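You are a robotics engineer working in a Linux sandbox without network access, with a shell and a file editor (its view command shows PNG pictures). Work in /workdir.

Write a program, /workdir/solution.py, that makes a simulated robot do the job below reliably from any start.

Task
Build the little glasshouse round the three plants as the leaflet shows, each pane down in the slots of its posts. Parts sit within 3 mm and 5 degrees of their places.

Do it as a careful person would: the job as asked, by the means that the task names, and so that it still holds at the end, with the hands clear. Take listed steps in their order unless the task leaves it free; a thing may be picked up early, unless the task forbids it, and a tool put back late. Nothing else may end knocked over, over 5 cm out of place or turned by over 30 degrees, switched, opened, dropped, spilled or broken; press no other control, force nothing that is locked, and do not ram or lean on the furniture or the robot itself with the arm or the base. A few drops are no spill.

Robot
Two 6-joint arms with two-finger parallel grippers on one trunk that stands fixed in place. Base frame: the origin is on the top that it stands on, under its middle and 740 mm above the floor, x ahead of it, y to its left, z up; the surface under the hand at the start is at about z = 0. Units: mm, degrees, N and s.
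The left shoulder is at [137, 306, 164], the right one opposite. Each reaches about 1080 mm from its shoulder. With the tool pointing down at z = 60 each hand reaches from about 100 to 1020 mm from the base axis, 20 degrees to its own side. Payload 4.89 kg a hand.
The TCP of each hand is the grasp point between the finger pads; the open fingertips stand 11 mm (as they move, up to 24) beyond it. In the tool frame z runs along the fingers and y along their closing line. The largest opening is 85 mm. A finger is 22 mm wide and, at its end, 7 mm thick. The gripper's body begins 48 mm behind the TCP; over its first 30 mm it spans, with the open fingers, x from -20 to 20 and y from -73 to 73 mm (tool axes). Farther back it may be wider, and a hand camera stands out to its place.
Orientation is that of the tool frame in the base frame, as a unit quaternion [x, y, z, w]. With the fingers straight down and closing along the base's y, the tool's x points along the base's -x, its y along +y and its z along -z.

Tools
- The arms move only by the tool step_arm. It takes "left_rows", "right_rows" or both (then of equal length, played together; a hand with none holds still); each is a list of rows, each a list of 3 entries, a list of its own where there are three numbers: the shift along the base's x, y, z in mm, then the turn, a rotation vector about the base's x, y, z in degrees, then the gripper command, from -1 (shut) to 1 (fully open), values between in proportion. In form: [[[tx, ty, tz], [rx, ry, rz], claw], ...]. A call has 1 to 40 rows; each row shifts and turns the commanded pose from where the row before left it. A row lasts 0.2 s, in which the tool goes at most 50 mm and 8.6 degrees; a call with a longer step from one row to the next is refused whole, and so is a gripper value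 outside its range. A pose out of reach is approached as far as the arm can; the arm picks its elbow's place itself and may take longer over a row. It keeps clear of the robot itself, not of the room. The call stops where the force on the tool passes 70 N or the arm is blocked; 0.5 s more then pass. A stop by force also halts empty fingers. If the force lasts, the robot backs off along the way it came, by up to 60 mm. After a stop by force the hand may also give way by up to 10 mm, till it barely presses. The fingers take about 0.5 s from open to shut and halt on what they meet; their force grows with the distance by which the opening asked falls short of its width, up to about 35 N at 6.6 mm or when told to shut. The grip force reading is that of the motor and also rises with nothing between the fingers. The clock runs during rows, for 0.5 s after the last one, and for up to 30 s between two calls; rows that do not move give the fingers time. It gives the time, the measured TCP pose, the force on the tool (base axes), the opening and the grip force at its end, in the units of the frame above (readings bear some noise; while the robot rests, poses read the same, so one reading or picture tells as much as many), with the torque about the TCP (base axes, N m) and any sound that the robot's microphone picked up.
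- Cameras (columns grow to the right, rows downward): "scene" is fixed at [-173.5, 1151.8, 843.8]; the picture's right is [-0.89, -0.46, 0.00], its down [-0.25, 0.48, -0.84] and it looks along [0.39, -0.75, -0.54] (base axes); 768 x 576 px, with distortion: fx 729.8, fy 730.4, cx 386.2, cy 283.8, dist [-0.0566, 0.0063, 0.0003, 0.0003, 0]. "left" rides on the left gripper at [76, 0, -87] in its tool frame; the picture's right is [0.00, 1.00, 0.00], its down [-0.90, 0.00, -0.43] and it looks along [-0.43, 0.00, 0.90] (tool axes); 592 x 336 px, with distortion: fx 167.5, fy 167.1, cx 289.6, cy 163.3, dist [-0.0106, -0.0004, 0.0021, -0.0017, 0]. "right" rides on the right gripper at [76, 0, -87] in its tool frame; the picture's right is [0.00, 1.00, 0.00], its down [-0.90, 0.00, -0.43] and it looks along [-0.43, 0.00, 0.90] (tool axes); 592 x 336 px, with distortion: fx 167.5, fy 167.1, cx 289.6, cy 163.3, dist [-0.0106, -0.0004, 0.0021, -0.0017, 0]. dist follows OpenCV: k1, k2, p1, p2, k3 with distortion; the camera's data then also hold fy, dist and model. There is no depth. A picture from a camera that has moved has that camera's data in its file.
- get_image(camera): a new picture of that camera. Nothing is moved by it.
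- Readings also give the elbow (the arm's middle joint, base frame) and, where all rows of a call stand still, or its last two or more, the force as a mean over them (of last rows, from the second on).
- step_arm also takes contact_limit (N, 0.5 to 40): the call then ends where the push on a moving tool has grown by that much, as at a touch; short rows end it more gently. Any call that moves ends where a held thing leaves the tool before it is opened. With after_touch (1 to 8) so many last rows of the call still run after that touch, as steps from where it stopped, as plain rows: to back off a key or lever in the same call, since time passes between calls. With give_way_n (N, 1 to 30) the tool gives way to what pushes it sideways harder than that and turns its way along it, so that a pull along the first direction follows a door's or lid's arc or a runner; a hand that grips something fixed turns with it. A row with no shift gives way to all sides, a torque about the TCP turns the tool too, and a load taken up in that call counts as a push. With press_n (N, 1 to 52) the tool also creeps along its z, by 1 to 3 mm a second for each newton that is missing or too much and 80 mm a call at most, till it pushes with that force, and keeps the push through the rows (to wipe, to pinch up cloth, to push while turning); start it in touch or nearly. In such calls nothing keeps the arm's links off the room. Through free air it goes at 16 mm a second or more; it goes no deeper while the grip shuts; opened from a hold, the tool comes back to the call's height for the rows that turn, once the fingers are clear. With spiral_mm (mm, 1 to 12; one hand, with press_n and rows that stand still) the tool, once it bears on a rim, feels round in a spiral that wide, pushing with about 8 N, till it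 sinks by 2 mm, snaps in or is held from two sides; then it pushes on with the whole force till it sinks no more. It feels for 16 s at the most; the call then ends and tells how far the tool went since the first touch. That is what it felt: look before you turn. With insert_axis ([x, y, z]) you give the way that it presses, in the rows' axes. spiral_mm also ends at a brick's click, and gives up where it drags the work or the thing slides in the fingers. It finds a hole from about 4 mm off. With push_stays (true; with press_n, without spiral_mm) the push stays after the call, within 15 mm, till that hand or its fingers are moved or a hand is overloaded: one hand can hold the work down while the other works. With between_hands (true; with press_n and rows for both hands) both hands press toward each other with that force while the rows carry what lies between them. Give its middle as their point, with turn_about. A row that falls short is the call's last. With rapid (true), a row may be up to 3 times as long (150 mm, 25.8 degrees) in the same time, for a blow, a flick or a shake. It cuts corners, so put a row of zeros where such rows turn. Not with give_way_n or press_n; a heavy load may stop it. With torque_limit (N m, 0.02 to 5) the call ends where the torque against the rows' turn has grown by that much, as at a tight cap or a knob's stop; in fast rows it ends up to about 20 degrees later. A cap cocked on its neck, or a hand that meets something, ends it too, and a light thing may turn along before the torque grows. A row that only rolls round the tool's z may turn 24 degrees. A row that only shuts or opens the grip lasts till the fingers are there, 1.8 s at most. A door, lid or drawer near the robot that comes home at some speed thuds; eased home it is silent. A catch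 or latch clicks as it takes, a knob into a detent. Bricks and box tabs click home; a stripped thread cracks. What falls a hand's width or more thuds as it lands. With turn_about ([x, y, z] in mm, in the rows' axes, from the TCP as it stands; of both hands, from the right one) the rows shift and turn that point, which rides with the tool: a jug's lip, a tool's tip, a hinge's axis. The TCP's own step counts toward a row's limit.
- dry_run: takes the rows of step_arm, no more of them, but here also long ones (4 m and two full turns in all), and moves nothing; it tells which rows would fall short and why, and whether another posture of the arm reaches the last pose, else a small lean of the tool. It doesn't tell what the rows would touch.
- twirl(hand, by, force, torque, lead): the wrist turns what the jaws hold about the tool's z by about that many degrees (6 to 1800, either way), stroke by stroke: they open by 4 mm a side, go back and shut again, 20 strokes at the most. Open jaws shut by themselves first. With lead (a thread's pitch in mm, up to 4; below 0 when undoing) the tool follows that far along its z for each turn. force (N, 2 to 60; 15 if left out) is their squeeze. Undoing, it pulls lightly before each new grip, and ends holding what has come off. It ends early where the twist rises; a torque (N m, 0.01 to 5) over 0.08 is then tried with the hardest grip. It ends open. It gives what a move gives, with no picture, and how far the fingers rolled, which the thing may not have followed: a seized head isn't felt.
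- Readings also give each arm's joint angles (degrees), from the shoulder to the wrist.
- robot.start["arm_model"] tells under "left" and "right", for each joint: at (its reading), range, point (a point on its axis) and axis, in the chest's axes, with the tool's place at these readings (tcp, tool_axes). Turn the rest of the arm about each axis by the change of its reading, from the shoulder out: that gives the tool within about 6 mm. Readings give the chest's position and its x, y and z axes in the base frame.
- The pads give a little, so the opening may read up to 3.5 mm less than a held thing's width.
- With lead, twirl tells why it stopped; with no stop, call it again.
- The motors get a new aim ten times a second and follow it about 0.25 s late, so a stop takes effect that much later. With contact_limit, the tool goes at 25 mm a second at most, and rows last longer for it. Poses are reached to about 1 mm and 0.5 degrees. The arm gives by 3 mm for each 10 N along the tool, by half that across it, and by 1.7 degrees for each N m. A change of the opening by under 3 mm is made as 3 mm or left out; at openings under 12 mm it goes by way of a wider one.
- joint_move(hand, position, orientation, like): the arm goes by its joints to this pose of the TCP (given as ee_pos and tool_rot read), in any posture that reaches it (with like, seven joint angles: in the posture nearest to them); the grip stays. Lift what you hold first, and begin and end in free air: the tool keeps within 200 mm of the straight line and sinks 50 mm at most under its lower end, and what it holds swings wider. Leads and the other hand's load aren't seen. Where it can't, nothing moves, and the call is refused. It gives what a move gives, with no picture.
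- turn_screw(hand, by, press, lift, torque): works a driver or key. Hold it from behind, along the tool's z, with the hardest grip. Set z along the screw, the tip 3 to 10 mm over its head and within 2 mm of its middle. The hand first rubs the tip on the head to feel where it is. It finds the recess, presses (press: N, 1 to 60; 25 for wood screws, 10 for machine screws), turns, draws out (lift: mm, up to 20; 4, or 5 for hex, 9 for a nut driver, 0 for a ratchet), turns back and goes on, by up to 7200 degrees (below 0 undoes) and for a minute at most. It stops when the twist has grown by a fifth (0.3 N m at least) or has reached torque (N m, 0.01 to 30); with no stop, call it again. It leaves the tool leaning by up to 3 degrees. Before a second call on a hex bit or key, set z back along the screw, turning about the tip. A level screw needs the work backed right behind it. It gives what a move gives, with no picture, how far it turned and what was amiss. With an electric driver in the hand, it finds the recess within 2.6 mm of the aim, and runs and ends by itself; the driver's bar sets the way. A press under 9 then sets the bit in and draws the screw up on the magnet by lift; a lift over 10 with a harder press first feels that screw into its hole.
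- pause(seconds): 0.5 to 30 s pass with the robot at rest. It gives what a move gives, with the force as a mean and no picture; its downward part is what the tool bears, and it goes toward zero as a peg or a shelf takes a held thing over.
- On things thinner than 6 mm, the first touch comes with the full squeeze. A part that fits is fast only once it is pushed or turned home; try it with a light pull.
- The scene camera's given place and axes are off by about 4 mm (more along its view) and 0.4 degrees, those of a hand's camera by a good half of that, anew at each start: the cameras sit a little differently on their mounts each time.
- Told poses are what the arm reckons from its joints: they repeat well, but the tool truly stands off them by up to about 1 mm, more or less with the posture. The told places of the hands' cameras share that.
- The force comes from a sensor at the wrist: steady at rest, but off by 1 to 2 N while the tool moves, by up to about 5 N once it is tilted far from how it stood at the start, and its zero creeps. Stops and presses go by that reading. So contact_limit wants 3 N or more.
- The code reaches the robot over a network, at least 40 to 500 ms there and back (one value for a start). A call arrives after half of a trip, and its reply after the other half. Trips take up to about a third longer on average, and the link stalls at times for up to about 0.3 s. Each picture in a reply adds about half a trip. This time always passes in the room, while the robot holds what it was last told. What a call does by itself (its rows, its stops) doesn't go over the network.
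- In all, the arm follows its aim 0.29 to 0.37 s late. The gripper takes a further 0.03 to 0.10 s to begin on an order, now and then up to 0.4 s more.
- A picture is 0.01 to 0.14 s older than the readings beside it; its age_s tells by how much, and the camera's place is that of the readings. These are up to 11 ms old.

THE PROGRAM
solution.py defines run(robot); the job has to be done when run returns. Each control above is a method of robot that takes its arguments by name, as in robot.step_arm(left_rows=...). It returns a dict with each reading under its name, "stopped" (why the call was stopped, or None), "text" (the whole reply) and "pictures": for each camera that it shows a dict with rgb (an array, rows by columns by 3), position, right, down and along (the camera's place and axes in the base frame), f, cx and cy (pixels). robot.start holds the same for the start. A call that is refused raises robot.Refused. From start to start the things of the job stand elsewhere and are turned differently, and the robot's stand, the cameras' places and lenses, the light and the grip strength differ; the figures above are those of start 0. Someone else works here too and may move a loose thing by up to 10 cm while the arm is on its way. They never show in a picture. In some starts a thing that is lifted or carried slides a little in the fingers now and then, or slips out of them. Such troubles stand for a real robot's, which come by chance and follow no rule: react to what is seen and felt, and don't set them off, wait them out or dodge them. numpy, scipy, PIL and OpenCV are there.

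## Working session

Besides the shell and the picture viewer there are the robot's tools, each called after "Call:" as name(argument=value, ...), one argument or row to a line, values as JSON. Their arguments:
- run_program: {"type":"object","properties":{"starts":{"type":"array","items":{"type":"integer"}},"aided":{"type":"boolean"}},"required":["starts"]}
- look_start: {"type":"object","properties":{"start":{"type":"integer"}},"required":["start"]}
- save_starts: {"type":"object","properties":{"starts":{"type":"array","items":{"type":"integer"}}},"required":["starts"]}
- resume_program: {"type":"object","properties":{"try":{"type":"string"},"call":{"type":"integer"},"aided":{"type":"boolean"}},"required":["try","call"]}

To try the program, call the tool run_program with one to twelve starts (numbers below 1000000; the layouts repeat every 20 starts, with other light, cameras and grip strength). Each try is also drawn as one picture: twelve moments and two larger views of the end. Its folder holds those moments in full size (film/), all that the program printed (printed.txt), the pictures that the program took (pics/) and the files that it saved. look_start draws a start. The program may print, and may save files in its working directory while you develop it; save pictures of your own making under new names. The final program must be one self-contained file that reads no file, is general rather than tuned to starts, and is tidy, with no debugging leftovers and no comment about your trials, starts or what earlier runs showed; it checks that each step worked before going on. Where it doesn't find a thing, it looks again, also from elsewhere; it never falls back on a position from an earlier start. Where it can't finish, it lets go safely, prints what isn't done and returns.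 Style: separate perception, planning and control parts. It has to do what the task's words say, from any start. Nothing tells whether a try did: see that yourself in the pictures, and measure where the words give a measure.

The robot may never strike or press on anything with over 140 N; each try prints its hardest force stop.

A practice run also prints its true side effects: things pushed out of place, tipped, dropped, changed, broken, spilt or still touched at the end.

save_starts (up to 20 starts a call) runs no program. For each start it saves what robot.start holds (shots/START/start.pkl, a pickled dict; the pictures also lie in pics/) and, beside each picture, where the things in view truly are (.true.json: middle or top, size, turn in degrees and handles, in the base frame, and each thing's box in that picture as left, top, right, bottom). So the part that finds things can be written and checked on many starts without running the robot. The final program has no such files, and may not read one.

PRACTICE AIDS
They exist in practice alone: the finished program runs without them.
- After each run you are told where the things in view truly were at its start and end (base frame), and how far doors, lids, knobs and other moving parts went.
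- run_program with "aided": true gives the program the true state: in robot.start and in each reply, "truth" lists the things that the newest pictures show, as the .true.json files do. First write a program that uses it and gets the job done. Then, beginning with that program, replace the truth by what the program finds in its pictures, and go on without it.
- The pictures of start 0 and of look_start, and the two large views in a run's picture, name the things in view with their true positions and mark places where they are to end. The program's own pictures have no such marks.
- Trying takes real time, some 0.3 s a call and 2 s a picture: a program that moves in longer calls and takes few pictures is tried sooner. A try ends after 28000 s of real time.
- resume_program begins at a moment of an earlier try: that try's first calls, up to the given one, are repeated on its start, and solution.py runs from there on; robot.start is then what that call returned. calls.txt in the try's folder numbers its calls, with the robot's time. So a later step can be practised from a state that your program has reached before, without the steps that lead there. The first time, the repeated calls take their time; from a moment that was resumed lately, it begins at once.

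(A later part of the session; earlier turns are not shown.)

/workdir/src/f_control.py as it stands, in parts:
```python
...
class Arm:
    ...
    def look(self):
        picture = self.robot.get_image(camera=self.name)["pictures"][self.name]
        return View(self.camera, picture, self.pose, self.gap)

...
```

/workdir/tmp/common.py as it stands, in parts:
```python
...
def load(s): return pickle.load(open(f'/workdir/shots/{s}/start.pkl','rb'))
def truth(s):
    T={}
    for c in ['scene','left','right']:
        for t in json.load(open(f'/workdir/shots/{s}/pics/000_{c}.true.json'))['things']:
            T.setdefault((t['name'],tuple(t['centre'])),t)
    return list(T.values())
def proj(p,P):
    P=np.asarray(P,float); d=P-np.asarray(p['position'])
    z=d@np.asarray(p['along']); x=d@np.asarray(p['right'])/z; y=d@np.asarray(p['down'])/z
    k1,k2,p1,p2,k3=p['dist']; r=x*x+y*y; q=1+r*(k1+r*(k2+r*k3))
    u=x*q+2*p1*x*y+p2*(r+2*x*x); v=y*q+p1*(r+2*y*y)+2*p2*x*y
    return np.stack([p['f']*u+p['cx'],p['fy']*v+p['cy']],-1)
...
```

Call:
run_program(
  starts=[68,69,90,71,72,73,75,96,77,78],
)

```text
start 68: the program ran to its end; ended at 674 s after 437 calls; force stops 0; side effects: none; picture: runs/029_start68/film.png
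truly, at the start (base frame, mm): slate plinth middle [273.0, 70.0, 12.0], turned -98.0 degrees; small maroon houseleek middle [491.0, -48.0, 31.0], turned 5.0 degrees; small spiky haworthia middle [446.0, 73.0, 33.0], turned -163.0 degrees; small red-tipped echeveria middle [416.0, -9.0, 29.0], turned -78.0 degrees; corner post middle [494.0, 395.0, 70.0], turned -83.0 degrees; corner post middle [500.0, 345.0, 70.0], turned -83.0 degrees; corner post middle [506.0, 295.0, 70.0], turned -83.0 degrees; corner post middle [512.0, 246.0, 70.0], turned -83.0 degrees; long pane middle [371.0, 317.0, 56.0], turned -79.0 degrees; long pane middle [332.0, 309.0, 56.0], turned -79.0 degrees; short pane middle [293.0, 301.0, 56.0], turned -79.0 degrees; short pane middle [253.0, 294.0, 56.0], turned -79.0 degrees; eaves frame middle [132.0, -197.0, 8.0], turned -57.0 degrees; gabled roof middle [428.0, -205.0, 39.0], turned -70.0 degrees; glasshouse leaflet middle [636.0, -30.0, 133.0], turned -90.0 degrees; potted ball-shaped echeveria middle [667.0, 475.0, 42.0], turned -88.0 degrees
truly, at the end (base frame, mm): slate plinth middle [273.0, 70.0, 12.0], turned -98.0 degrees; small maroon houseleek middle [280.0, 122.0, 37.0], turned 76.0 degrees; small spiky haworthia middle [272.0, 70.0, 39.0], turned -171.0 degrees; small red-tipped echeveria middle [265.0, 19.0, 35.0], turned -137.0 degrees; corner post middle [339.0, 146.0, 69.0], turned -98.0 degrees; corner post middle [230.0, 162.0, 69.0], turned -8.0 degrees; corner post middle [206.0, -6.0, 69.0], turned -7.0 degrees; corner post middle [315.0, -22.0, 69.0], turned -8.0 degrees; long pane middle [218.0, 79.0, 74.0], turned -98.0 degrees; long pane middle [327.0, 62.0, 74.0], turned -98.0 degrees; short pane middle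 [260.0, -13.0, 74.0], turned -8.0 degrees; short pane middle [285.0, 154.0, 74.0], turned -8.0 degrees; eaves frame middle [273.0, 70.0, 132.0], turned -98.0 degrees; gabled roof middle [273.0, 70.0, 172.0], turned -98.0 degrees; pane holder middle [334.0, 310.0, 11.0], turned -78.0 degrees; glasshouse leaflet middle [636.0, -30.0, 133.0], turned -90.0 degrees
Setback: the short pane has moved.
The glasshouse is built.

start 69: the program ran to its end; ended at 692 s after 447 calls; force stops 0; side effects: none; picture: runs/029_start69/film.png
truly, at the start (base frame, mm): slate plinth middle [252.0, -41.0, 12.0], turned -90.0 degrees; small maroon houseleek middle [429.0, -118.0, 31.0], turned 23.0 degrees; small spiky haworthia middle [466.0, -50.0, 33.0], turned 178.0 degrees; small red-tipped echeveria middle [495.0, 243.0, 29.0], turned 102.0 degrees; corner post middle [379.0, 199.0, 70.0], turned -75.0 degrees; corner post middle [392.0, 151.0, 70.0], turned -75.0 degrees; corner post middle [405.0, 103.0, 70.0], turned -75.0 degrees; corner post middle [418.0, 55.0, 70.0], turned -75.0 degrees; long pane middle [305.0, 213.0, 56.0], turned -87.0 degrees; long pane middle [266.0, 211.0, 56.0], turned -87.0 degrees; short pane middle [226.0, 209.0, 56.0], turned -87.0 degrees; short pane middle [186.0, 207.0, 56.0], turned -87.0 degrees; eaves frame middle [228.0, -273.0, 8.0], turned 79.0 degrees; gabled roof middle [445.0, -306.0, 39.0], turned -86.0 degrees; glasshouse leaflet middle [636.0, -130.0, 133.0], turned -90.0 degrees; potted ball-shaped echeveria middle [667.0, 375.0, 42.0], turned -88.0 degrees
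truly, at the end (base frame, mm): slate plinth middle [252.0, -41.0, 12.0], turned -90.0 degrees; small maroon houseleek middle [252.0, 11.0, 37.0], turned -137.0 degrees; small spiky haworthia middle [252.0, -40.0, 39.0], turned 107.0 degrees; small red-tipped echeveria middle [252.0, -93.0, 35.0], turned 32.0 degrees; corner post middle [198.0, 44.0, 69.0], turned -90.0 degrees; corner post middle [197.0, -125.0, 69.0], turned 0.0 degrees; corner post middle [308.0, 44.0, 69.0], turned -90.0 degrees; corner post middle [307.0, -126.0, 69.0], turned 0.0 degrees; long pane middle [197.0, -40.0, 74.0], turned -90.0 degrees; long pane middle [307.0, -41.0, 74.0], turned -90.0 degrees; short pane middle [253.0, 44.0, 74.0], turned 0.0 degrees; short pane middle [251.0, -126.0, 74.0], turned 0.0 degrees; eaves frame middle [253.0, -41.0, 132.0], turned -90.0 degrees; gabled roof middle [253.0, -41.0, 172.0], turned -90.0 degrees; corner post holder middle [399.0, 127.0, 11.0], turned -75.0 degrees; pane holder middle [250.0, 210.0, 11.0], turned -87.0 degrees
The glasshouse is built.

start 90: the program ran to its end; ended at 916 s after 522 calls; force stops 0; side effects: none; picture: runs/029_start90/film.png
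truly, at the start (base frame, mm): slate plinth middle [231.0, 15.0, 12.0], turned -172.0 degrees; small maroon houseleek middle [489.0, -89.0, 31.0], turned -58.0 degrees; small spiky haworthia middle [393.0, 139.0, 33.0], turned 12.0 degrees; small red-tipped echeveria middle [391.0, -47.0, 29.0], turned -173.0 degrees; corner post middle [549.0, 343.0, 70.0], turned -97.0 degrees; corner post middle [543.0, 293.0, 70.0], turned -97.0 degrees; corner post middle [537.0, 243.0, 70.0], turned -97.0 degrees; corner post middle [531.0, 194.0, 70.0], turned -97.0 degrees; long pane middle [402.0, 281.0, 56.0], turned -97.0 degrees; long pane middle [363.0, 286.0, 56.0], turned -97.0 degrees; short pane middle [323.0, 291.0, 56.0], turned -97.0 degrees; short pane middle [283.0, 296.0, 56.0], turned -97.0 degrees; eaves frame middle [221.0, -213.0, 8.0], turned 104.0 degrees; gabled roof middle [491.0, -254.0, 39.0], turned -92.0 degrees; glasshouse leaflet middle [682.0, -84.0, 133.0], turned -89.0 degrees; corner post holder middle [540.0, 268.0, 11.0], turned -97.0 degrees
truly, at the end (base frame, mm): slate plinth middle [231.0, 15.0, 12.0], turned -172.0 degrees; small maroon houseleek middle [282.0, 22.0, 37.0], turned 20.0 degrees; small spiky haworthia middle [231.0, 14.0, 39.0], turned -71.0 degrees; small red-tipped echeveria middle [179.0, 8.0, 35.0], turned -155.0 degrees; corner post middle [308.0, 81.0, 69.0], turned -171.0 degrees; corner post middle [139.0, 57.0, 69.0], turned 98.0 degrees; corner post middle [323.0, -28.0, 69.0], turned 98.0 degrees; corner post middle [155.0, -51.0, 69.0], turned -82.0 degrees; long pane middle [239.0, -40.0, 74.0], turned -172.0 degrees; long pane middle [224.0, 69.0, 74.0], turned -172.0 degrees; short pane middle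 [147.0, 2.0, 74.0], turned 98.0 degrees; short pane middle [315.0, 26.0, 74.0], turned 98.0 degrees; eaves frame middle [231.0, 14.0, 132.0], turned -172.0 degrees; gabled roof middle [231.0, 15.0, 172.0], turned 8.0 degrees; pane holder middle [337.0, 289.0, 11.0], turned -97.0 degrees
Setback: a part has slipped out of the fingers.
The glasshouse is built.

start 71: the program ran to its end; ended at 722 s after 456 calls; force stops 0; side effects: none; picture: runs/029_start71/film.png
truly, at the start (base frame, mm): slate plinth middle [348.0, 7.0, 12.0], turned -95.0 degrees; small maroon houseleek middle [494.0, -130.0, 31.0], turned -90.0 degrees; small spiky haworthia middle [197.0, 52.0, 33.0], turned 34.0 degrees; small red-tipped echeveria middle [477.0, -47.0, 29.0], turned 75.0 degrees; corner post middle [545.0, 354.0, 70.0], turned -97.0 degrees; corner post middle [539.0, 304.0, 70.0], turned -97.0 degrees; corner post middle [533.0, 255.0, 70.0], turned -97.0 degrees; corner post middle [527.0, 205.0, 70.0], turned -97.0 degrees; long pane middle [359.0, 281.0, 56.0], turned -77.0 degrees; long pane middle [320.0, 273.0, 56.0], turned -77.0 degrees; short pane middle [281.0, 264.0, 56.0], turned -77.0 degrees; short pane middle [242.0, 255.0, 56.0], turned -77.0 degrees; eaves frame middle [269.0, -279.0, 8.0], turned -29.0 degrees; gabled roof middle [496.0, -284.0, 39.0], turned -88.0 degrees; glasshouse leaflet middle [686.0, -80.0, 133.0], turned -90.0 degrees; corner post holder middle [536.0, 280.0, 11.0], turned -97.0 degrees
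truly, at the end (base frame, mm): slate plinth middle [348.0, 7.0, 12.0], turned -95.0 degrees; small maroon houseleek middle [353.0, 58.0, 37.0], turned 85.0 degrees; small spiky haworthia middle [348.0, 7.0, 39.0], turned -40.0 degrees; small red-tipped echeveria middle [344.0, -45.0, 35.0], turned -10.0 degrees; corner post middle [301.0, 97.0, 69.0], turned -96.0 degrees; corner post middle [395.0, -83.0, 69.0], turned 175.0 degrees; corner post middle [285.0, -73.0, 69.0], turned 174.0 degrees; corner post middle [410.0, 86.0, 69.0], turned -95.0 degrees; long pane middle [402.0, 1.0, 74.0], turned -95.0 degrees; long pane middle [292.0, 12.0, 74.0], turned -95.0 degrees; short pane middle [340.0, -78.0, 74.0], turned -5.0 degrees; short pane middle [356.0, 92.0, 74.0], turned -5.0 degrees; eaves frame middle [348.0, 7.0, 132.0], turned -95.0 degrees; gabled roof middle [348.0, 7.0, 172.0], turned -95.0 degrees; glasshouse leaflet middle [686.0, -80.0, 133.0], turned -90.0 degrees; pane holder middle [312.0, 271.0, 11.0], turned -77.0 degrees
Setback: the yellow pot has moved.
The glasshouse is built.

start 72: the program ran to its end; ended at 797 s after 493 calls; force stops 0; side effects: none; picture: runs/029_start72/film.png
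truly, at the start (base frame, mm): slate plinth middle [280.0, -1.0, 12.0], turned 172.0 degrees; small maroon houseleek middle [545.0, -112.0, 31.0], turned -7.0 degrees; small spiky haworthia middle [455.0, 56.0, 33.0], turned 112.0 degrees; small red-tipped echeveria middle [540.0, -2.0, 29.0], turned 8.0 degrees; corner post middle [422.0, 314.0, 70.0], turned -71.0 degrees; corner post middle [438.0, 267.0, 70.0], turned -71.0 degrees; corner post middle [455.0, 220.0, 70.0], turned -71.0 degrees; corner post middle [471.0, 173.0, 70.0], turned -71.0 degrees; long pane middle [304.0, 215.0, 56.0], turned -82.0 degrees; long pane middle [265.0, 210.0, 56.0], turned -82.0 degrees; short pane middle [225.0, 205.0, 56.0], turned -82.0 degrees; short pane middle [185.0, 199.0, 56.0], turned -82.0 degrees; eaves frame middle [127.0, -233.0, 8.0], turned -174.0 degrees; gabled roof middle [478.0, -309.0, 39.0], turned -93.0 degrees; glasshouse leaflet middle [686.0, -80.0, 133.0], turned -90.0 degrees; potted yellow-green haworthia middle [732.0, 330.0, 39.0], turned -81.0 degrees
truly, at the end (base frame, mm): slate plinth middle [280.0, -1.0, 12.0], turned 172.0 degrees; small maroon houseleek middle [330.0, -9.0, 37.0], turned 104.0 degrees; small spiky haworthia middle [279.0, -1.0, 39.0], turned 114.0 degrees; small red-tipped echeveria middle [228.0, 6.0, 35.0], turned 1.0 degrees; corner post middle [372.0, 41.0, 69.0], turned 172.0 degrees; corner post middle [203.0, 66.0, 69.0], turned -99.0 degrees; corner post middle [187.0, -43.0, 69.0], turned -98.0 degrees; corner post middle [356.0, -68.0, 69.0], turned 171.0 degrees; long pane middle [287.0, 53.0, 74.0], turned -8.0 degrees; long pane middle [271.0, -55.0, 74.0], turned -9.0 degrees; short pane middle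 [363.0, -13.0, 74.0], turned -98.0 degrees; short pane middle [195.0, 11.0, 74.0], turned -98.0 degrees; eaves frame middle [279.0, -1.0, 132.0], turned 172.0 degrees; gabled roof middle [280.0, -1.0, 172.0], turned -8.0 degrees; pane holder middle [246.0, 208.0, 11.0], turned -82.0 degrees; corner post holder middle [447.0, 245.0, 11.0], turned -71.0 degrees
Setback: the white pot has moved.
Setback: a part has slipped out of the fingers.
The glasshouse is built.

start 73: the program ran to its end; ended at 671 s after 437 calls; force stops 0; side effects: none; picture: runs/029_start73/film.png
truly, at the start (base frame, mm): slate plinth middle [352.0, 7.0, 12.0], turned 79.0 degrees; small maroon houseleek middle [533.0, -73.0, 31.0], turned 73.0 degrees; small spiky haworthia middle [132.0, 100.0, 33.0], turned -90.0 degrees; small red-tipped echeveria middle [528.0, 7.0, 29.0], turned -107.0 degrees; corner post middle [492.0, 235.0, 70.0], turned -89.0 degrees; corner post middle [494.0, 185.0, 70.0], turned -89.0 degrees; corner post middle [495.0, 135.0, 70.0], turned -89.0 degrees; corner post middle [496.0, 85.0, 70.0], turned -89.0 degrees; long pane middle [435.0, 267.0, 56.0], turned -89.0 degrees; long pane middle [395.0, 267.0, 56.0], turned -89.0 degrees; short pane middle [355.0, 266.0, 56.0], turned -89.0 degrees; short pane middle [315.0, 266.0, 56.0], turned -89.0 degrees; eaves frame middle [260.0, -277.0, 8.0], turned 150.0 degrees; gabled roof middle [494.0, -256.0, 39.0], turned -86.0 degrees; glasshouse leaflet middle [686.0, -80.0, 133.0], turned -90.0 degrees; potted ball-shaped echeveria middle [717.0, 425.0, 42.0], turned -88.0 degrees
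truly, at the end (base frame, mm): slate plinth middle [352.0, 7.0, 12.0], turned 79.0 degrees; small maroon houseleek middle [342.0, -44.0, 37.0], turned 22.0 degrees; small spiky haworthia middle [352.0, 7.0, 39.0], turned -141.0 degrees; small red-tipped echeveria middle [362.0, 58.0, 35.0], turned 171.0 degrees; corner post middle [281.0, -66.0, 69.0], turned -12.0 degrees; corner post middle [389.0, -87.0, 69.0], turned -11.0 degrees; corner post middle [314.0, 101.0, 69.0], turned -11.0 degrees; corner post middle [422.0, 79.0, 69.0], turned -102.0 degrees; long pane middle [298.0, 18.0, 74.0], turned -102.0 degrees; long pane middle [405.0, -4.0, 74.0], turned -101.0 degrees; short pane middle [369.0, 90.0, 74.0], turned -11.0 degrees; short pane middle [335.0, -77.0, 74.0], turned -11.0 degrees; eaves frame middle [352.0, 7.0, 132.0], turned 79.0 degrees; gabled roof middle [351.0, 7.0, 172.0], turned -101.0 degrees; corner post holder middle [495.0, 162.0, 11.0], turned -88.0 degrees; glasshouse leaflet middle [686.0, -80.0, 133.0], turned -90.0 degrees
The glasshouse is built.

start 75: the program ran to its end; ended at 840 s after 510 calls; force stops 0; side effects: none; picture: runs/029_start75/film.png
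truly, at the start (base frame, mm): slate plinth middle [238.0, 92.0, 12.0], turned 61.0 degrees; small maroon houseleek middle [402.0, 174.0, 31.0], turned -29.0 degrees; small spiky haworthia middle [591.0, 355.0, 33.0], turned -179.0 degrees; small red-tipped echeveria middle [452.0, 94.0, 29.0], turned -170.0 degrees; corner post middle [497.0, 425.0, 70.0], turned -90.0 degrees; corner post middle [497.0, 375.0, 70.0], turned -90.0 degrees; corner post middle [497.0, 325.0, 70.0], turned -90.0 degrees; corner post middle [497.0, 275.0, 70.0], turned -90.0 degrees; long pane middle [433.0, 367.0, 56.0], turned -98.0 degrees; long pane middle [394.0, 372.0, 56.0], turned -98.0 degrees; short pane middle [354.0, 377.0, 56.0], turned -98.0 degrees; short pane middle [314.0, 383.0, 56.0], turned -98.0 degrees; eaves frame middle [203.0, -238.0, 8.0], turned -147.0 degrees; gabled roof middle [502.0, -195.0, 39.0], turned -92.0 degrees; glasshouse leaflet middle [685.0, 25.0, 133.0], turned -90.0 degrees; potted ball-shaped echeveria middle [717.0, 525.0, 42.0], turned -88.0 degrees
truly, at the end (base frame, mm): slate plinth middle [238.0, 92.0, 12.0], turned 61.0 degrees; small maroon houseleek middle [214.0, 47.0, 37.0], turned -129.0 degrees; small spiky haworthia middle [238.0, 92.0, 39.0], turned -108.0 degrees; small red-tipped echeveria middle [263.0, 138.0, 35.0], turned 91.0 degrees; corner post middle [230.0, 193.0, 69.0], turned -119.0 degrees; corner post middle [149.0, 44.0, 69.0], turned 151.0 degrees; corner post middle [245.0, -9.0, 69.0], turned 152.0 degrees; corner post middle [327.0, 140.0, 69.0], turned -119.0 degrees; long pane middle [286.0, 66.0, 74.0], turned 61.0 degrees; long pane middle [190.0, 118.0, 74.0], turned 61.0 degrees; short pane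 middle [196.0, 17.0, 74.0], turned 151.0 degrees; short pane middle [278.0, 167.0, 74.0], turned 152.0 degrees; eaves frame middle [238.0, 92.0, 132.0], turned -119.0 degrees; gabled roof middle [238.0, 92.0, 172.0], turned -119.0 degrees
Setback: a part has slipped out of the fingers.
Setback: a part has slipped out of the fingers.
Setback: the fingers did not close on the roof.
Setback: the roof has moved.
The glasshouse is built.

start 96: the program ran to its end; ended at 767 s after 473 calls; force stops 0; side effects: none; picture: runs/029_start96/film.png
truly, at the start (base frame, mm): slate plinth middle [193.0, 52.0, 12.0], turned 80.0 degrees; small maroon houseleek middle [406.0, 153.0, 31.0], turned -65.0 degrees; small spiky haworthia middle [399.0, 28.0, 33.0], turned -163.0 degrees; small red-tipped echeveria middle [576.0, 271.0, 29.0], turned -52.0 degrees; corner post middle [385.0, 377.0, 70.0], turned -87.0 degrees; corner post middle [388.0, 327.0, 70.0], turned -87.0 degrees; corner post middle [391.0, 277.0, 70.0], turned -87.0 degrees; corner post middle [393.0, 227.0, 70.0], turned -87.0 degrees; long pane middle [319.0, 315.0, 56.0], turned -93.0 degrees; long pane middle [279.0, 317.0, 56.0], turned -93.0 degrees; short pane middle [239.0, 318.0, 56.0], turned -93.0 degrees; short pane middle [199.0, 320.0, 56.0], turned -93.0 degrees; eaves frame middle [195.0, -234.0, 8.0], turned 60.0 degrees; gabled roof middle [447.0, -186.0, 39.0], turned -94.0 degrees; glasshouse leaflet middle [636.0, -30.0, 133.0], turned -90.0 degrees; corner post holder middle [389.0, 302.0, 11.0], turned -87.0 degrees
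truly, at the end (base frame, mm): slate plinth middle [193.0, 52.0, 12.0], turned 80.0 degrees; small maroon houseleek middle [184.0, 2.0, 37.0], turned 105.0 degrees; small spiky haworthia middle [192.0, 51.0, 39.0], turned 137.0 degrees; small red-tipped echeveria middle [202.0, 103.0, 35.0], turned -83.0 degrees; corner post middle [262.0, 125.0, 69.0], turned -100.0 degrees; corner post middle [154.0, 145.0, 69.0], turned -10.0 degrees; corner post middle [232.0, -42.0, 69.0], turned -10.0 degrees; corner post middle [124.0, -22.0, 69.0], turned -11.0 degrees; long pane middle [247.0, 41.0, 74.0], turned 80.0 degrees; long pane middle [139.0, 61.0, 74.0], turned 80.0 degrees; short pane middle [208.0, 135.0, 74.0], turned 170.0 degrees; short pane middle [178.0, -31.0, 74.0], turned 170.0 degrees; eaves frame middle [193.0, 52.0, 132.0], turned 80.0 degrees; gabled roof middle [194.0, 51.0, 172.0], turned -100.0 degrees; pane holder middle [269.0, 318.0, 11.0], turned -92.0 degrees
The glasshouse is built.

start 77: the program ran to its end; ended at 838 s after 441 calls; force stops 0; side effects: none; picture: runs/029_start77/film.png
truly, at the start (base frame, mm): slate plinth middle [316.0, -69.0, 12.0], turned 82.0 degrees; small maroon houseleek middle [530.0, -118.0, 31.0], turned 12.0 degrees; small spiky haworthia middle [453.0, 115.0, 33.0], turned 156.0 degrees; small red-tipped echeveria middle [591.0, 257.0, 29.0], turned -150.0 degrees; corner post middle [487.0, 346.0, 70.0], turned -95.0 degrees; corner post middle [483.0, 296.0, 70.0], turned -95.0 degrees; corner post middle [478.0, 246.0, 70.0], turned -95.0 degrees; corner post middle [474.0, 196.0, 70.0], turned -95.0 degrees; long pane middle [303.0, 225.0, 56.0], turned -59.0 degrees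; long pane middle [269.0, 204.0, 56.0], turned -59.0 degrees; short pane middle [234.0, 183.0, 56.0], turned -59.0 degrees; short pane middle [200.0, 162.0, 56.0], turned -59.0 degrees; eaves frame middle [302.0, -321.0, 8.0], turned -104.0 degrees; gabled roof middle [502.0, -290.0, 39.0], turned -88.0 degrees; glasshouse leaflet middle [686.0, -80.0, 133.0], turned -90.0 degrees; potted yellow-green haworthia middle [732.0, 330.0, 39.0], turned -81.0 degrees
truly, at the end (base frame, mm): slate plinth middle [316.0, -69.0, 12.0], turned 82.0 degrees; small maroon houseleek middle [309.0, -120.0, 37.0], turned -4.0 degrees; small spiky haworthia middle [317.0, -70.0, 39.0], turned -21.0 degrees; small red-tipped echeveria middle [324.0, -17.0, 35.0], turned -87.0 degrees; corner post middle [382.0, 8.0, 69.0], turned -97.0 degrees; corner post middle [273.0, 23.0, 69.0], turned 172.0 degrees; corner post middle [359.0, -161.0, 69.0], turned -8.0 degrees; corner post middle [250.0, -146.0, 69.0], turned -8.0 degrees; long pane middle [261.0, -62.0, 74.0], turned -98.0 degrees; long pane middle [370.0, -76.0, 74.0], turned -98.0 degrees; short pane middle [328.0, 14.0, 74.0], turned -8.0 degrees; short pane middle [304.0, -153.0, 74.0], turned -8.0 degrees; eaves frame middle [316.0, -69.0, 132.0], turned -98.0 degrees; gabled roof middle [316.0, -69.0, 172.0], turned -98.0 degrees; pane holder middle [256.0, 196.0, 11.0], turned -59.0 degrees; glasshouse leaflet middle [686.0, -80.0, 133.0], turned -90.0 degrees
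Setback: the white pot has moved.
The glasshouse is built.

start 78: the program ran to its end; ended at 690 s after 429 calls; force stops 0; side effects: none; picture: runs/029_start78/film.png
truly, at the start (base frame, mm): slate plinth middle [260.0, -123.0, 12.0], turned -33.0 degrees; small maroon houseleek middle [451.0, -78.0, 31.0], turned -6.0 degrees; small spiky haworthia middle [340.0, 394.0, 33.0], turned -148.0 degrees; small red-tipped echeveria middle [314.0, 52.0, 29.0], turned 70.0 degrees; corner post middle [517.0, 211.0, 70.0], turned -106.0 degrees; corner post middle [503.0, 163.0, 70.0], turned -106.0 degrees; corner post middle [490.0, 115.0, 70.0], turned -106.0 degrees; corner post middle [476.0, 67.0, 70.0], turned -106.0 degrees; long pane middle [331.0, 227.0, 56.0], turned -75.0 degrees; long pane middle [292.0, 217.0, 56.0], turned -75.0 degrees; short pane middle [253.0, 207.0, 56.0], turned -75.0 degrees; short pane middle [214.0, 197.0, 56.0], turned -75.0 degrees; eaves frame middle [255.0, -434.0, 8.0], turned 104.0 degrees; gabled roof middle [504.0, -284.0, 39.0], turned -88.0 degrees; corner post holder middle [496.0, 139.0, 11.0], turned -106.0 degrees; glasshouse leaflet middle [686.0, -130.0, 133.0], turned -90.0 degrees
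truly, at the end (base frame, mm): slate plinth middle [260.0, -123.0, 12.0], turned -33.0 degrees; small maroon houseleek middle [217.0, -94.0, 37.0], turned -40.0 degrees; small spiky haworthia middle [260.0, -123.0, 39.0], turned -36.0 degrees; small red-tipped echeveria middle [303.0, -152.0, 35.0], turned -44.0 degrees; corner post middle [159.0, -122.0, 69.0], turned 57.0 degrees; corner post middle [301.0, -216.0, 69.0], turned -123.0 degrees; corner post middle [220.0, -30.0, 69.0], turned -123.0 degrees; corner post middle [361.0, -124.0, 69.0], turned 147.0 degrees; long pane middle [229.0, -169.0, 74.0], turned -34.0 degrees; long pane middle [290.0, -77.0, 74.0], turned -33.0 degrees; short pane middle [190.0, -76.0, 74.0], turned -123.0 degrees; short pane middle [331.0, -169.0, 74.0], turned -123.0 degrees; eaves frame middle [260.0, -124.0, 132.0], turned 147.0 degrees; gabled roof middle [261.0, -124.0, 172.0], turned -33.0 degrees; glasshouse leaflet middle [686.0, -130.0, 133.0], turned -90.0 degrees
Setback: the yellow pot has moved.
The glasshouse is built.
```

```bash
cd /workdir && ls runs/029_start75 && cmp solution.py runs/029_start75/solution.py && cat > tmp/chk.py <<'EOF'
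import numpy as np,sys
# per start: plinth x y yaw | 3 pots x y z | 4 posts, 2 long, 2 short, frame, roof x y z yaw
def check(name,s):
    pl,pots,rest=[np.array(p.split(),float) for p in s.split('|')]; a=np.radians(pl[2]); R=np.array([[np.cos(a),np.sin(a)],[-np.sin(a),np.cos(a)]])
    loc=lambda p:R@(p[:2]-pl[:2]); d=[];t=[]
    for p,x,z in zip(pots.reshape(3,3),(-52,0,52),(37,39,35)): d.append(np.linalg.norm([*(loc(p)-(x,0)),p[2]-z]))
    S=[((85,55),69,0,90)]*4+[((0,55),74,0,180)]*2+[((85,0),74,90,180)]*2+[((0,0),132,0,180),((0,0),172,0,180)]; seen=set()
    for p,(xy,z,y,per) in zip(rest.reshape(10,4),S):
        l=loc(p); seen.add((z,*(np.sign(l)*xy+0.))); d.append(np.linalg.norm([*(abs(l)-xy),p[2]-z])); t.append(abs((p[3]-pl[2]-y+per/2)%per-per/2))
    print(name,'max off %.1f mm'%max(d),'max turn %.0f deg'%max(t),'distinct places',len(seen)+3)
for l in sys.stdin:
    if l.strip(): check(*l.split(':'))
EOF
python tmp/chk.py <<'EOF'
68:273 70 -98|280 122 37 272 70 39 265 19 35|339 146 69 -98 230 162 69 -8 206 -6 69 -7 315 -22 69 -8 218 79 74 -98 327 62 74 -98 260 -13 74 -8 285 154 74 -8 273 70 132 -98 273 70 172 -98
69:252 -41 -90|252 11 37 252 -40 39 252 -93 35|198 44 69 -90 197 -125 69 0 308 44 69 -90 307 -126 69 0 197 -40 74 -90 307 -41 74 -90 253 44 74 0 251 -126 74 0 253 -41 132 -90 253 -41 172 -90
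90:231 15 -172|282 22 37 231 14 39 179 8 35|308 81 69 -171 139 57 69 98 323 -28 69 98 155 -51 69 -82 239 -40 74 -172 224 69 74 -172 147 2 74 98 315 26 74 98 231 14 132 -172 231 15 172 8
71:348 7 -95|353 58 37 348 7 39 344 -45 35|301 97 69 -96 395 -83 69 175 285 -73 69 174 410 86 69 -95 402 1 74 -95 292 12 74 -95 340 -78 74 -5 356 92 74 -5 348 7 132 -95 348 7 172 -95
72:280 -1 172|330 -9 37 279 -1 39 228 6 35|372 41 69 172 203 66 69 -99 187 -43 69 -98 356 -68 69 171 287 53 74 -8 271 -55 74 -9 363 -13 74 -98 195 11 74 -98 279 -1 132 172 280 -1 172 -8
73:352 7 79|342 -44 37 352 7 39 362 58 35|281 -66 69 -12 389 -87 69 -11 314 101 69 -11 422 79 69 -102 298 18 74 -102 405 -4 74 -101 369 90 74 -11 335 -77 74 -11 352 7 132 79 351 7 172 -101
75:238 92 61|214 47 37 238 92 39 263 138 35|230 193 69 -119 149 44 69 151 245 -9 69 152 327 140 69 -119 286 66 74 61 190 118 74 61 196 17 74 151 278 167 74 152 238 92 132 -119 238 92 172 -119
96:193 52 80|184 2 37 192 51 39 202 103 35|262 125 69 -100 154 145 69 -10 232 -42 69 -10 124 -22 69 -11 247 41 74 80 139 61 74 80 208 135 74 170 178 -31 74 170 193 52 132 80 194 51 172 -100
77:316 -69 82|309 -120 37 317 -70 39 324 -17 35|382 8 69 -97 273 23 69 172 359 -161 69 -8 250 -146 69 -8 261 -62 74 -98 370 -76 74 -98 328 14 74 -8 304 -153 74 -8 316 -69 132 -98 316 -69 172 -98
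78:260 -123 -33|217 -94 37 260 -123 39 303 -152 35|159 -122 69 57 301 -216 69 -123 220 -30 69 -123 361 -124 69 147 229 -169 74 -34 290 -77 74 -33 190 -76 74 -123 331 -169 74 -123 260 -124 132 147 261 -124 172 -33
EOF
for s in 90 72 75; do echo == $s; grep -n -i "left the tool\|thud\|sound" runs/029_start$s/calls.txt | cut -c1-220 | head -5; done; head -c 600 runs/029_start75/calls.txt
```

```text
calls.txt
film
film.png
pics
printed.txt
solution.py
68 max off 1.7 mm max turn 1 deg distinct places 13
69 max off 1.0 mm max turn 0 deg distinct places 13
90 max off 1.2 mm max turn 1 deg distinct places 13
71 max off 1.4 mm max turn 1 deg distinct places 13
72 max off 1.7 mm max turn 1 deg distinct places 13
73 max off 1.1 mm max turn 1 deg distinct places 13
75 max off 1.4 mm max turn 1 deg distinct places 13
96 max off 1.5 mm max turn 1 deg distinct places 13
77 max off 1.4 mm max turn 1 deg distinct places 13
78 max off 1.5 mm max turn 1 deg distinct places 13
== 90
== 72
== 75
1 1.6 s step_arm
2 2.9 s step_arm
3 5.3 s step_arm
4 10.1 s step_arm
5 11.2 s step_arm
6 11.3 s get_image
7 13.3 s step_arm
8 13.3 s get_image
9 15.8 s step_arm
10 15.8 s get_image
11 18.2 s step_arm
12 18.3 s get_image
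13 20.3 s step_arm
14 20.4 s get_image
15 22.8 s step_arm
16 22.8 s get_image
17 23.3 s dry_run
18 29.5 s step_arm
19 29.6 s get_image
20 29.6 s dry_run
21 35.8 s step_arm
22 35.9 s get_image
23 36.0 s dry_run
24 41.7 s step_arm
25 41.8 s get_image
26 52.9 s dry_run
27 57.1 s step_arm
28 57.1 s get_image
29 58.8 s step_arm
30 60.9 s step_arm
31 61.0 s get_image
32 62.5 s step_a
```

View /workdir/runs/029_start75/film.png

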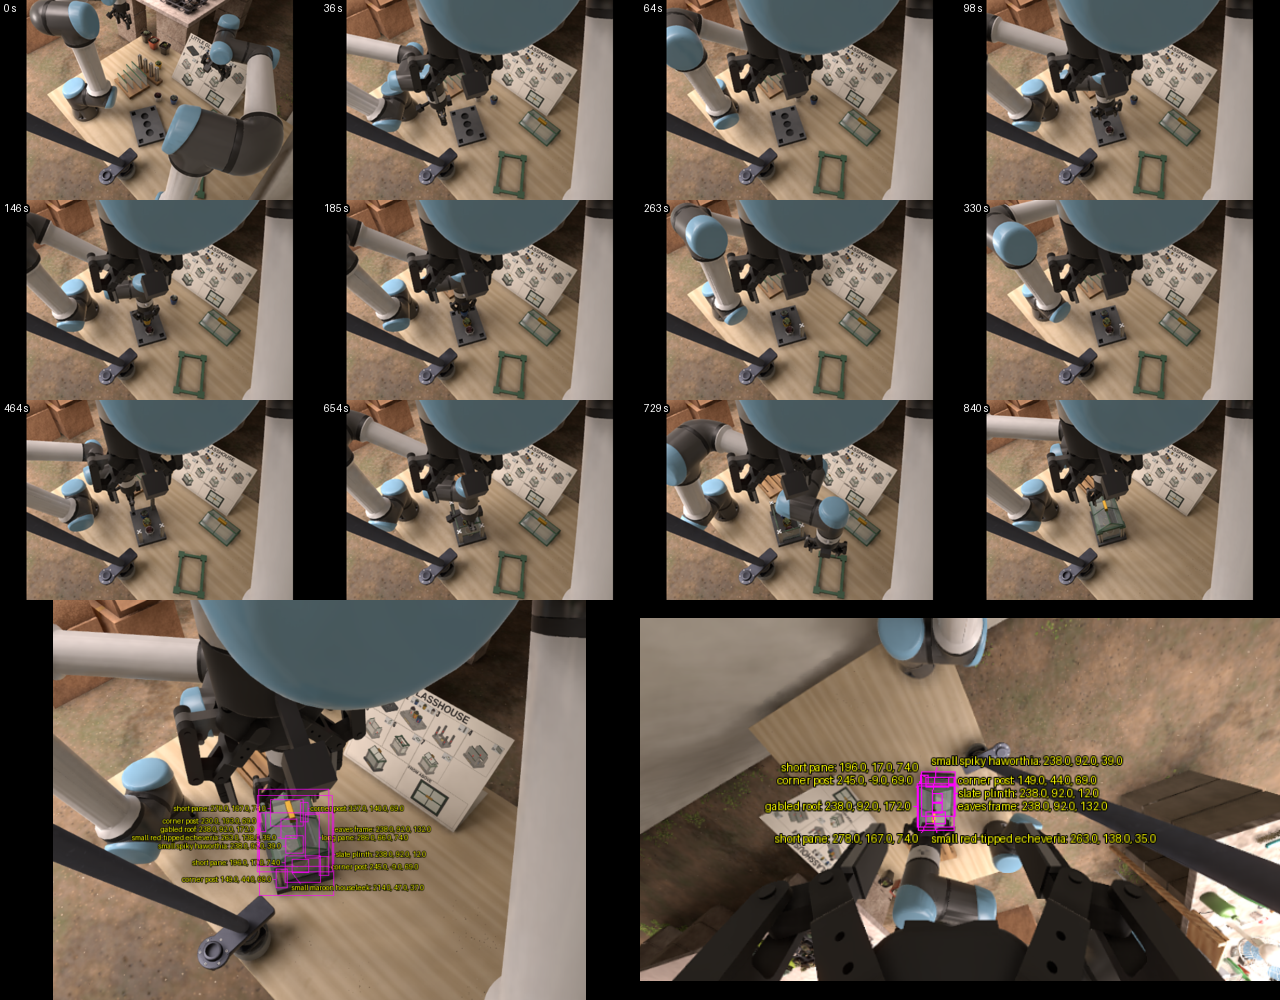

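```bash
cd /workdir && ls runs/029_start75/pics | head -4; python - <<'EOF'
import json,glob,numpy as np,cv2
T=[]
for s in (90,72,75):
    fs=sorted(glob.glob(f'runs/029_start{s}/pics/*.png')); z=[]
    for f in fs:
        try: z.append(json.load(open(f[:-4]+'.json'))['position'])
        except Exception as e: z.append([0,0,0])
    z=np.array(z); hi=(z[:,2]>380)&(z[:,2]<450)
    firsts=[i for i in range(12,len(fs)-5) if hi[i:i+6].all() and not hi[i-1]]
    print(s,len(fs),firsts)
    for i in firsts:
        a=cv2.imread(fs[i-1])[20:260,176:416]; cv2.putText(a,f'{s} before #{i}',(4,16),0,.55,(0,0,255),2); T.append(a)
if T: cv2.imwrite('tmp/m.png',np.hstack(T))
t=json.load(open('shots/0/pics/000_scene.true.json')); print([k for k in t], t['things'][1])
EOF
```

```text
000_left.json
000_left.png
000_right.json
000_right.png
90 88 [45]
72 89 [36]
75 94 [33, 41]
['time_s', 'things'] {'name': 'small maroon houseleek', 'centre': [422.0, 75.0, 31.0], 'size': [44.0, 44.0, 62.0], 'yaw': -149.0, 'tilt': 0, 'foot_top_z': [0.0, 62.0], 'box': [361, 286, 384, 319]}
```

View /workdir/tmp/m.png

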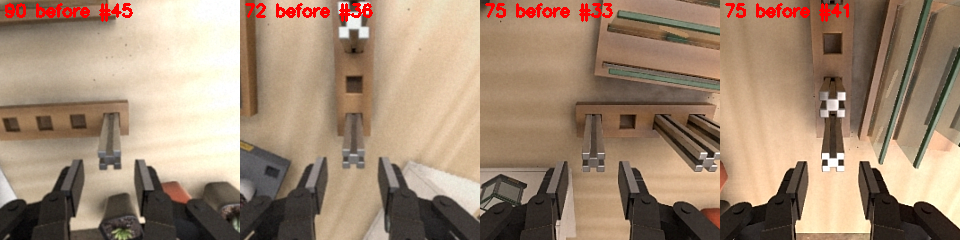

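```bash
cd /workdir && python - <<'EOF'
import glob,numpy as np,cv2,sys
T=[];U=[]
for s,i in ((90,45),(72,36),(75,33),(75,41)):
    fs=sorted(glob.glob(f'runs/029_start{s}/pics/*.png'))
    a=cv2.imread(fs[i+6])[60:260,176:416]; cv2.putText(a,f'{s} after #{i}',(4,16),0,.55,(0,0,255),2); T.append(a)
sys.path.insert(0,'tmp')
from common import *
for s in range(20):
    p=load(s)['pictures']['scene']; L=[t for t in truth(s) if 'leaflet' in t['name']]
    if not L: continue
    c=L[0]['centre']; u,v=np.meshgrid(np.arange(210,-60,-1.12),np.arange(265,140,-1.0))
    P=np.stack([c[0]-98+0.505*v,c[1]+u,v],-1); q=proj(p,P).astype(np.float32)
    im=cv2.remap(np.ascontiguousarray(p['rgb'][...,::-1]),q[...,0],q[...,1],cv2.INTER_CUBIC)[:,:240]; cv2.putText(im,str(s),(2,120),0,.5,(0,0,255),2); U.append(im)
while len(U)%4: U.append(U[0]*0)
cv2.imwrite('tmp/m.png',np.vstack([np.hstack(T)]+[np.hstack(U[i:i+4]) for i in range(0,len(U),4)]))
EOF
```

```text
(no output)
```

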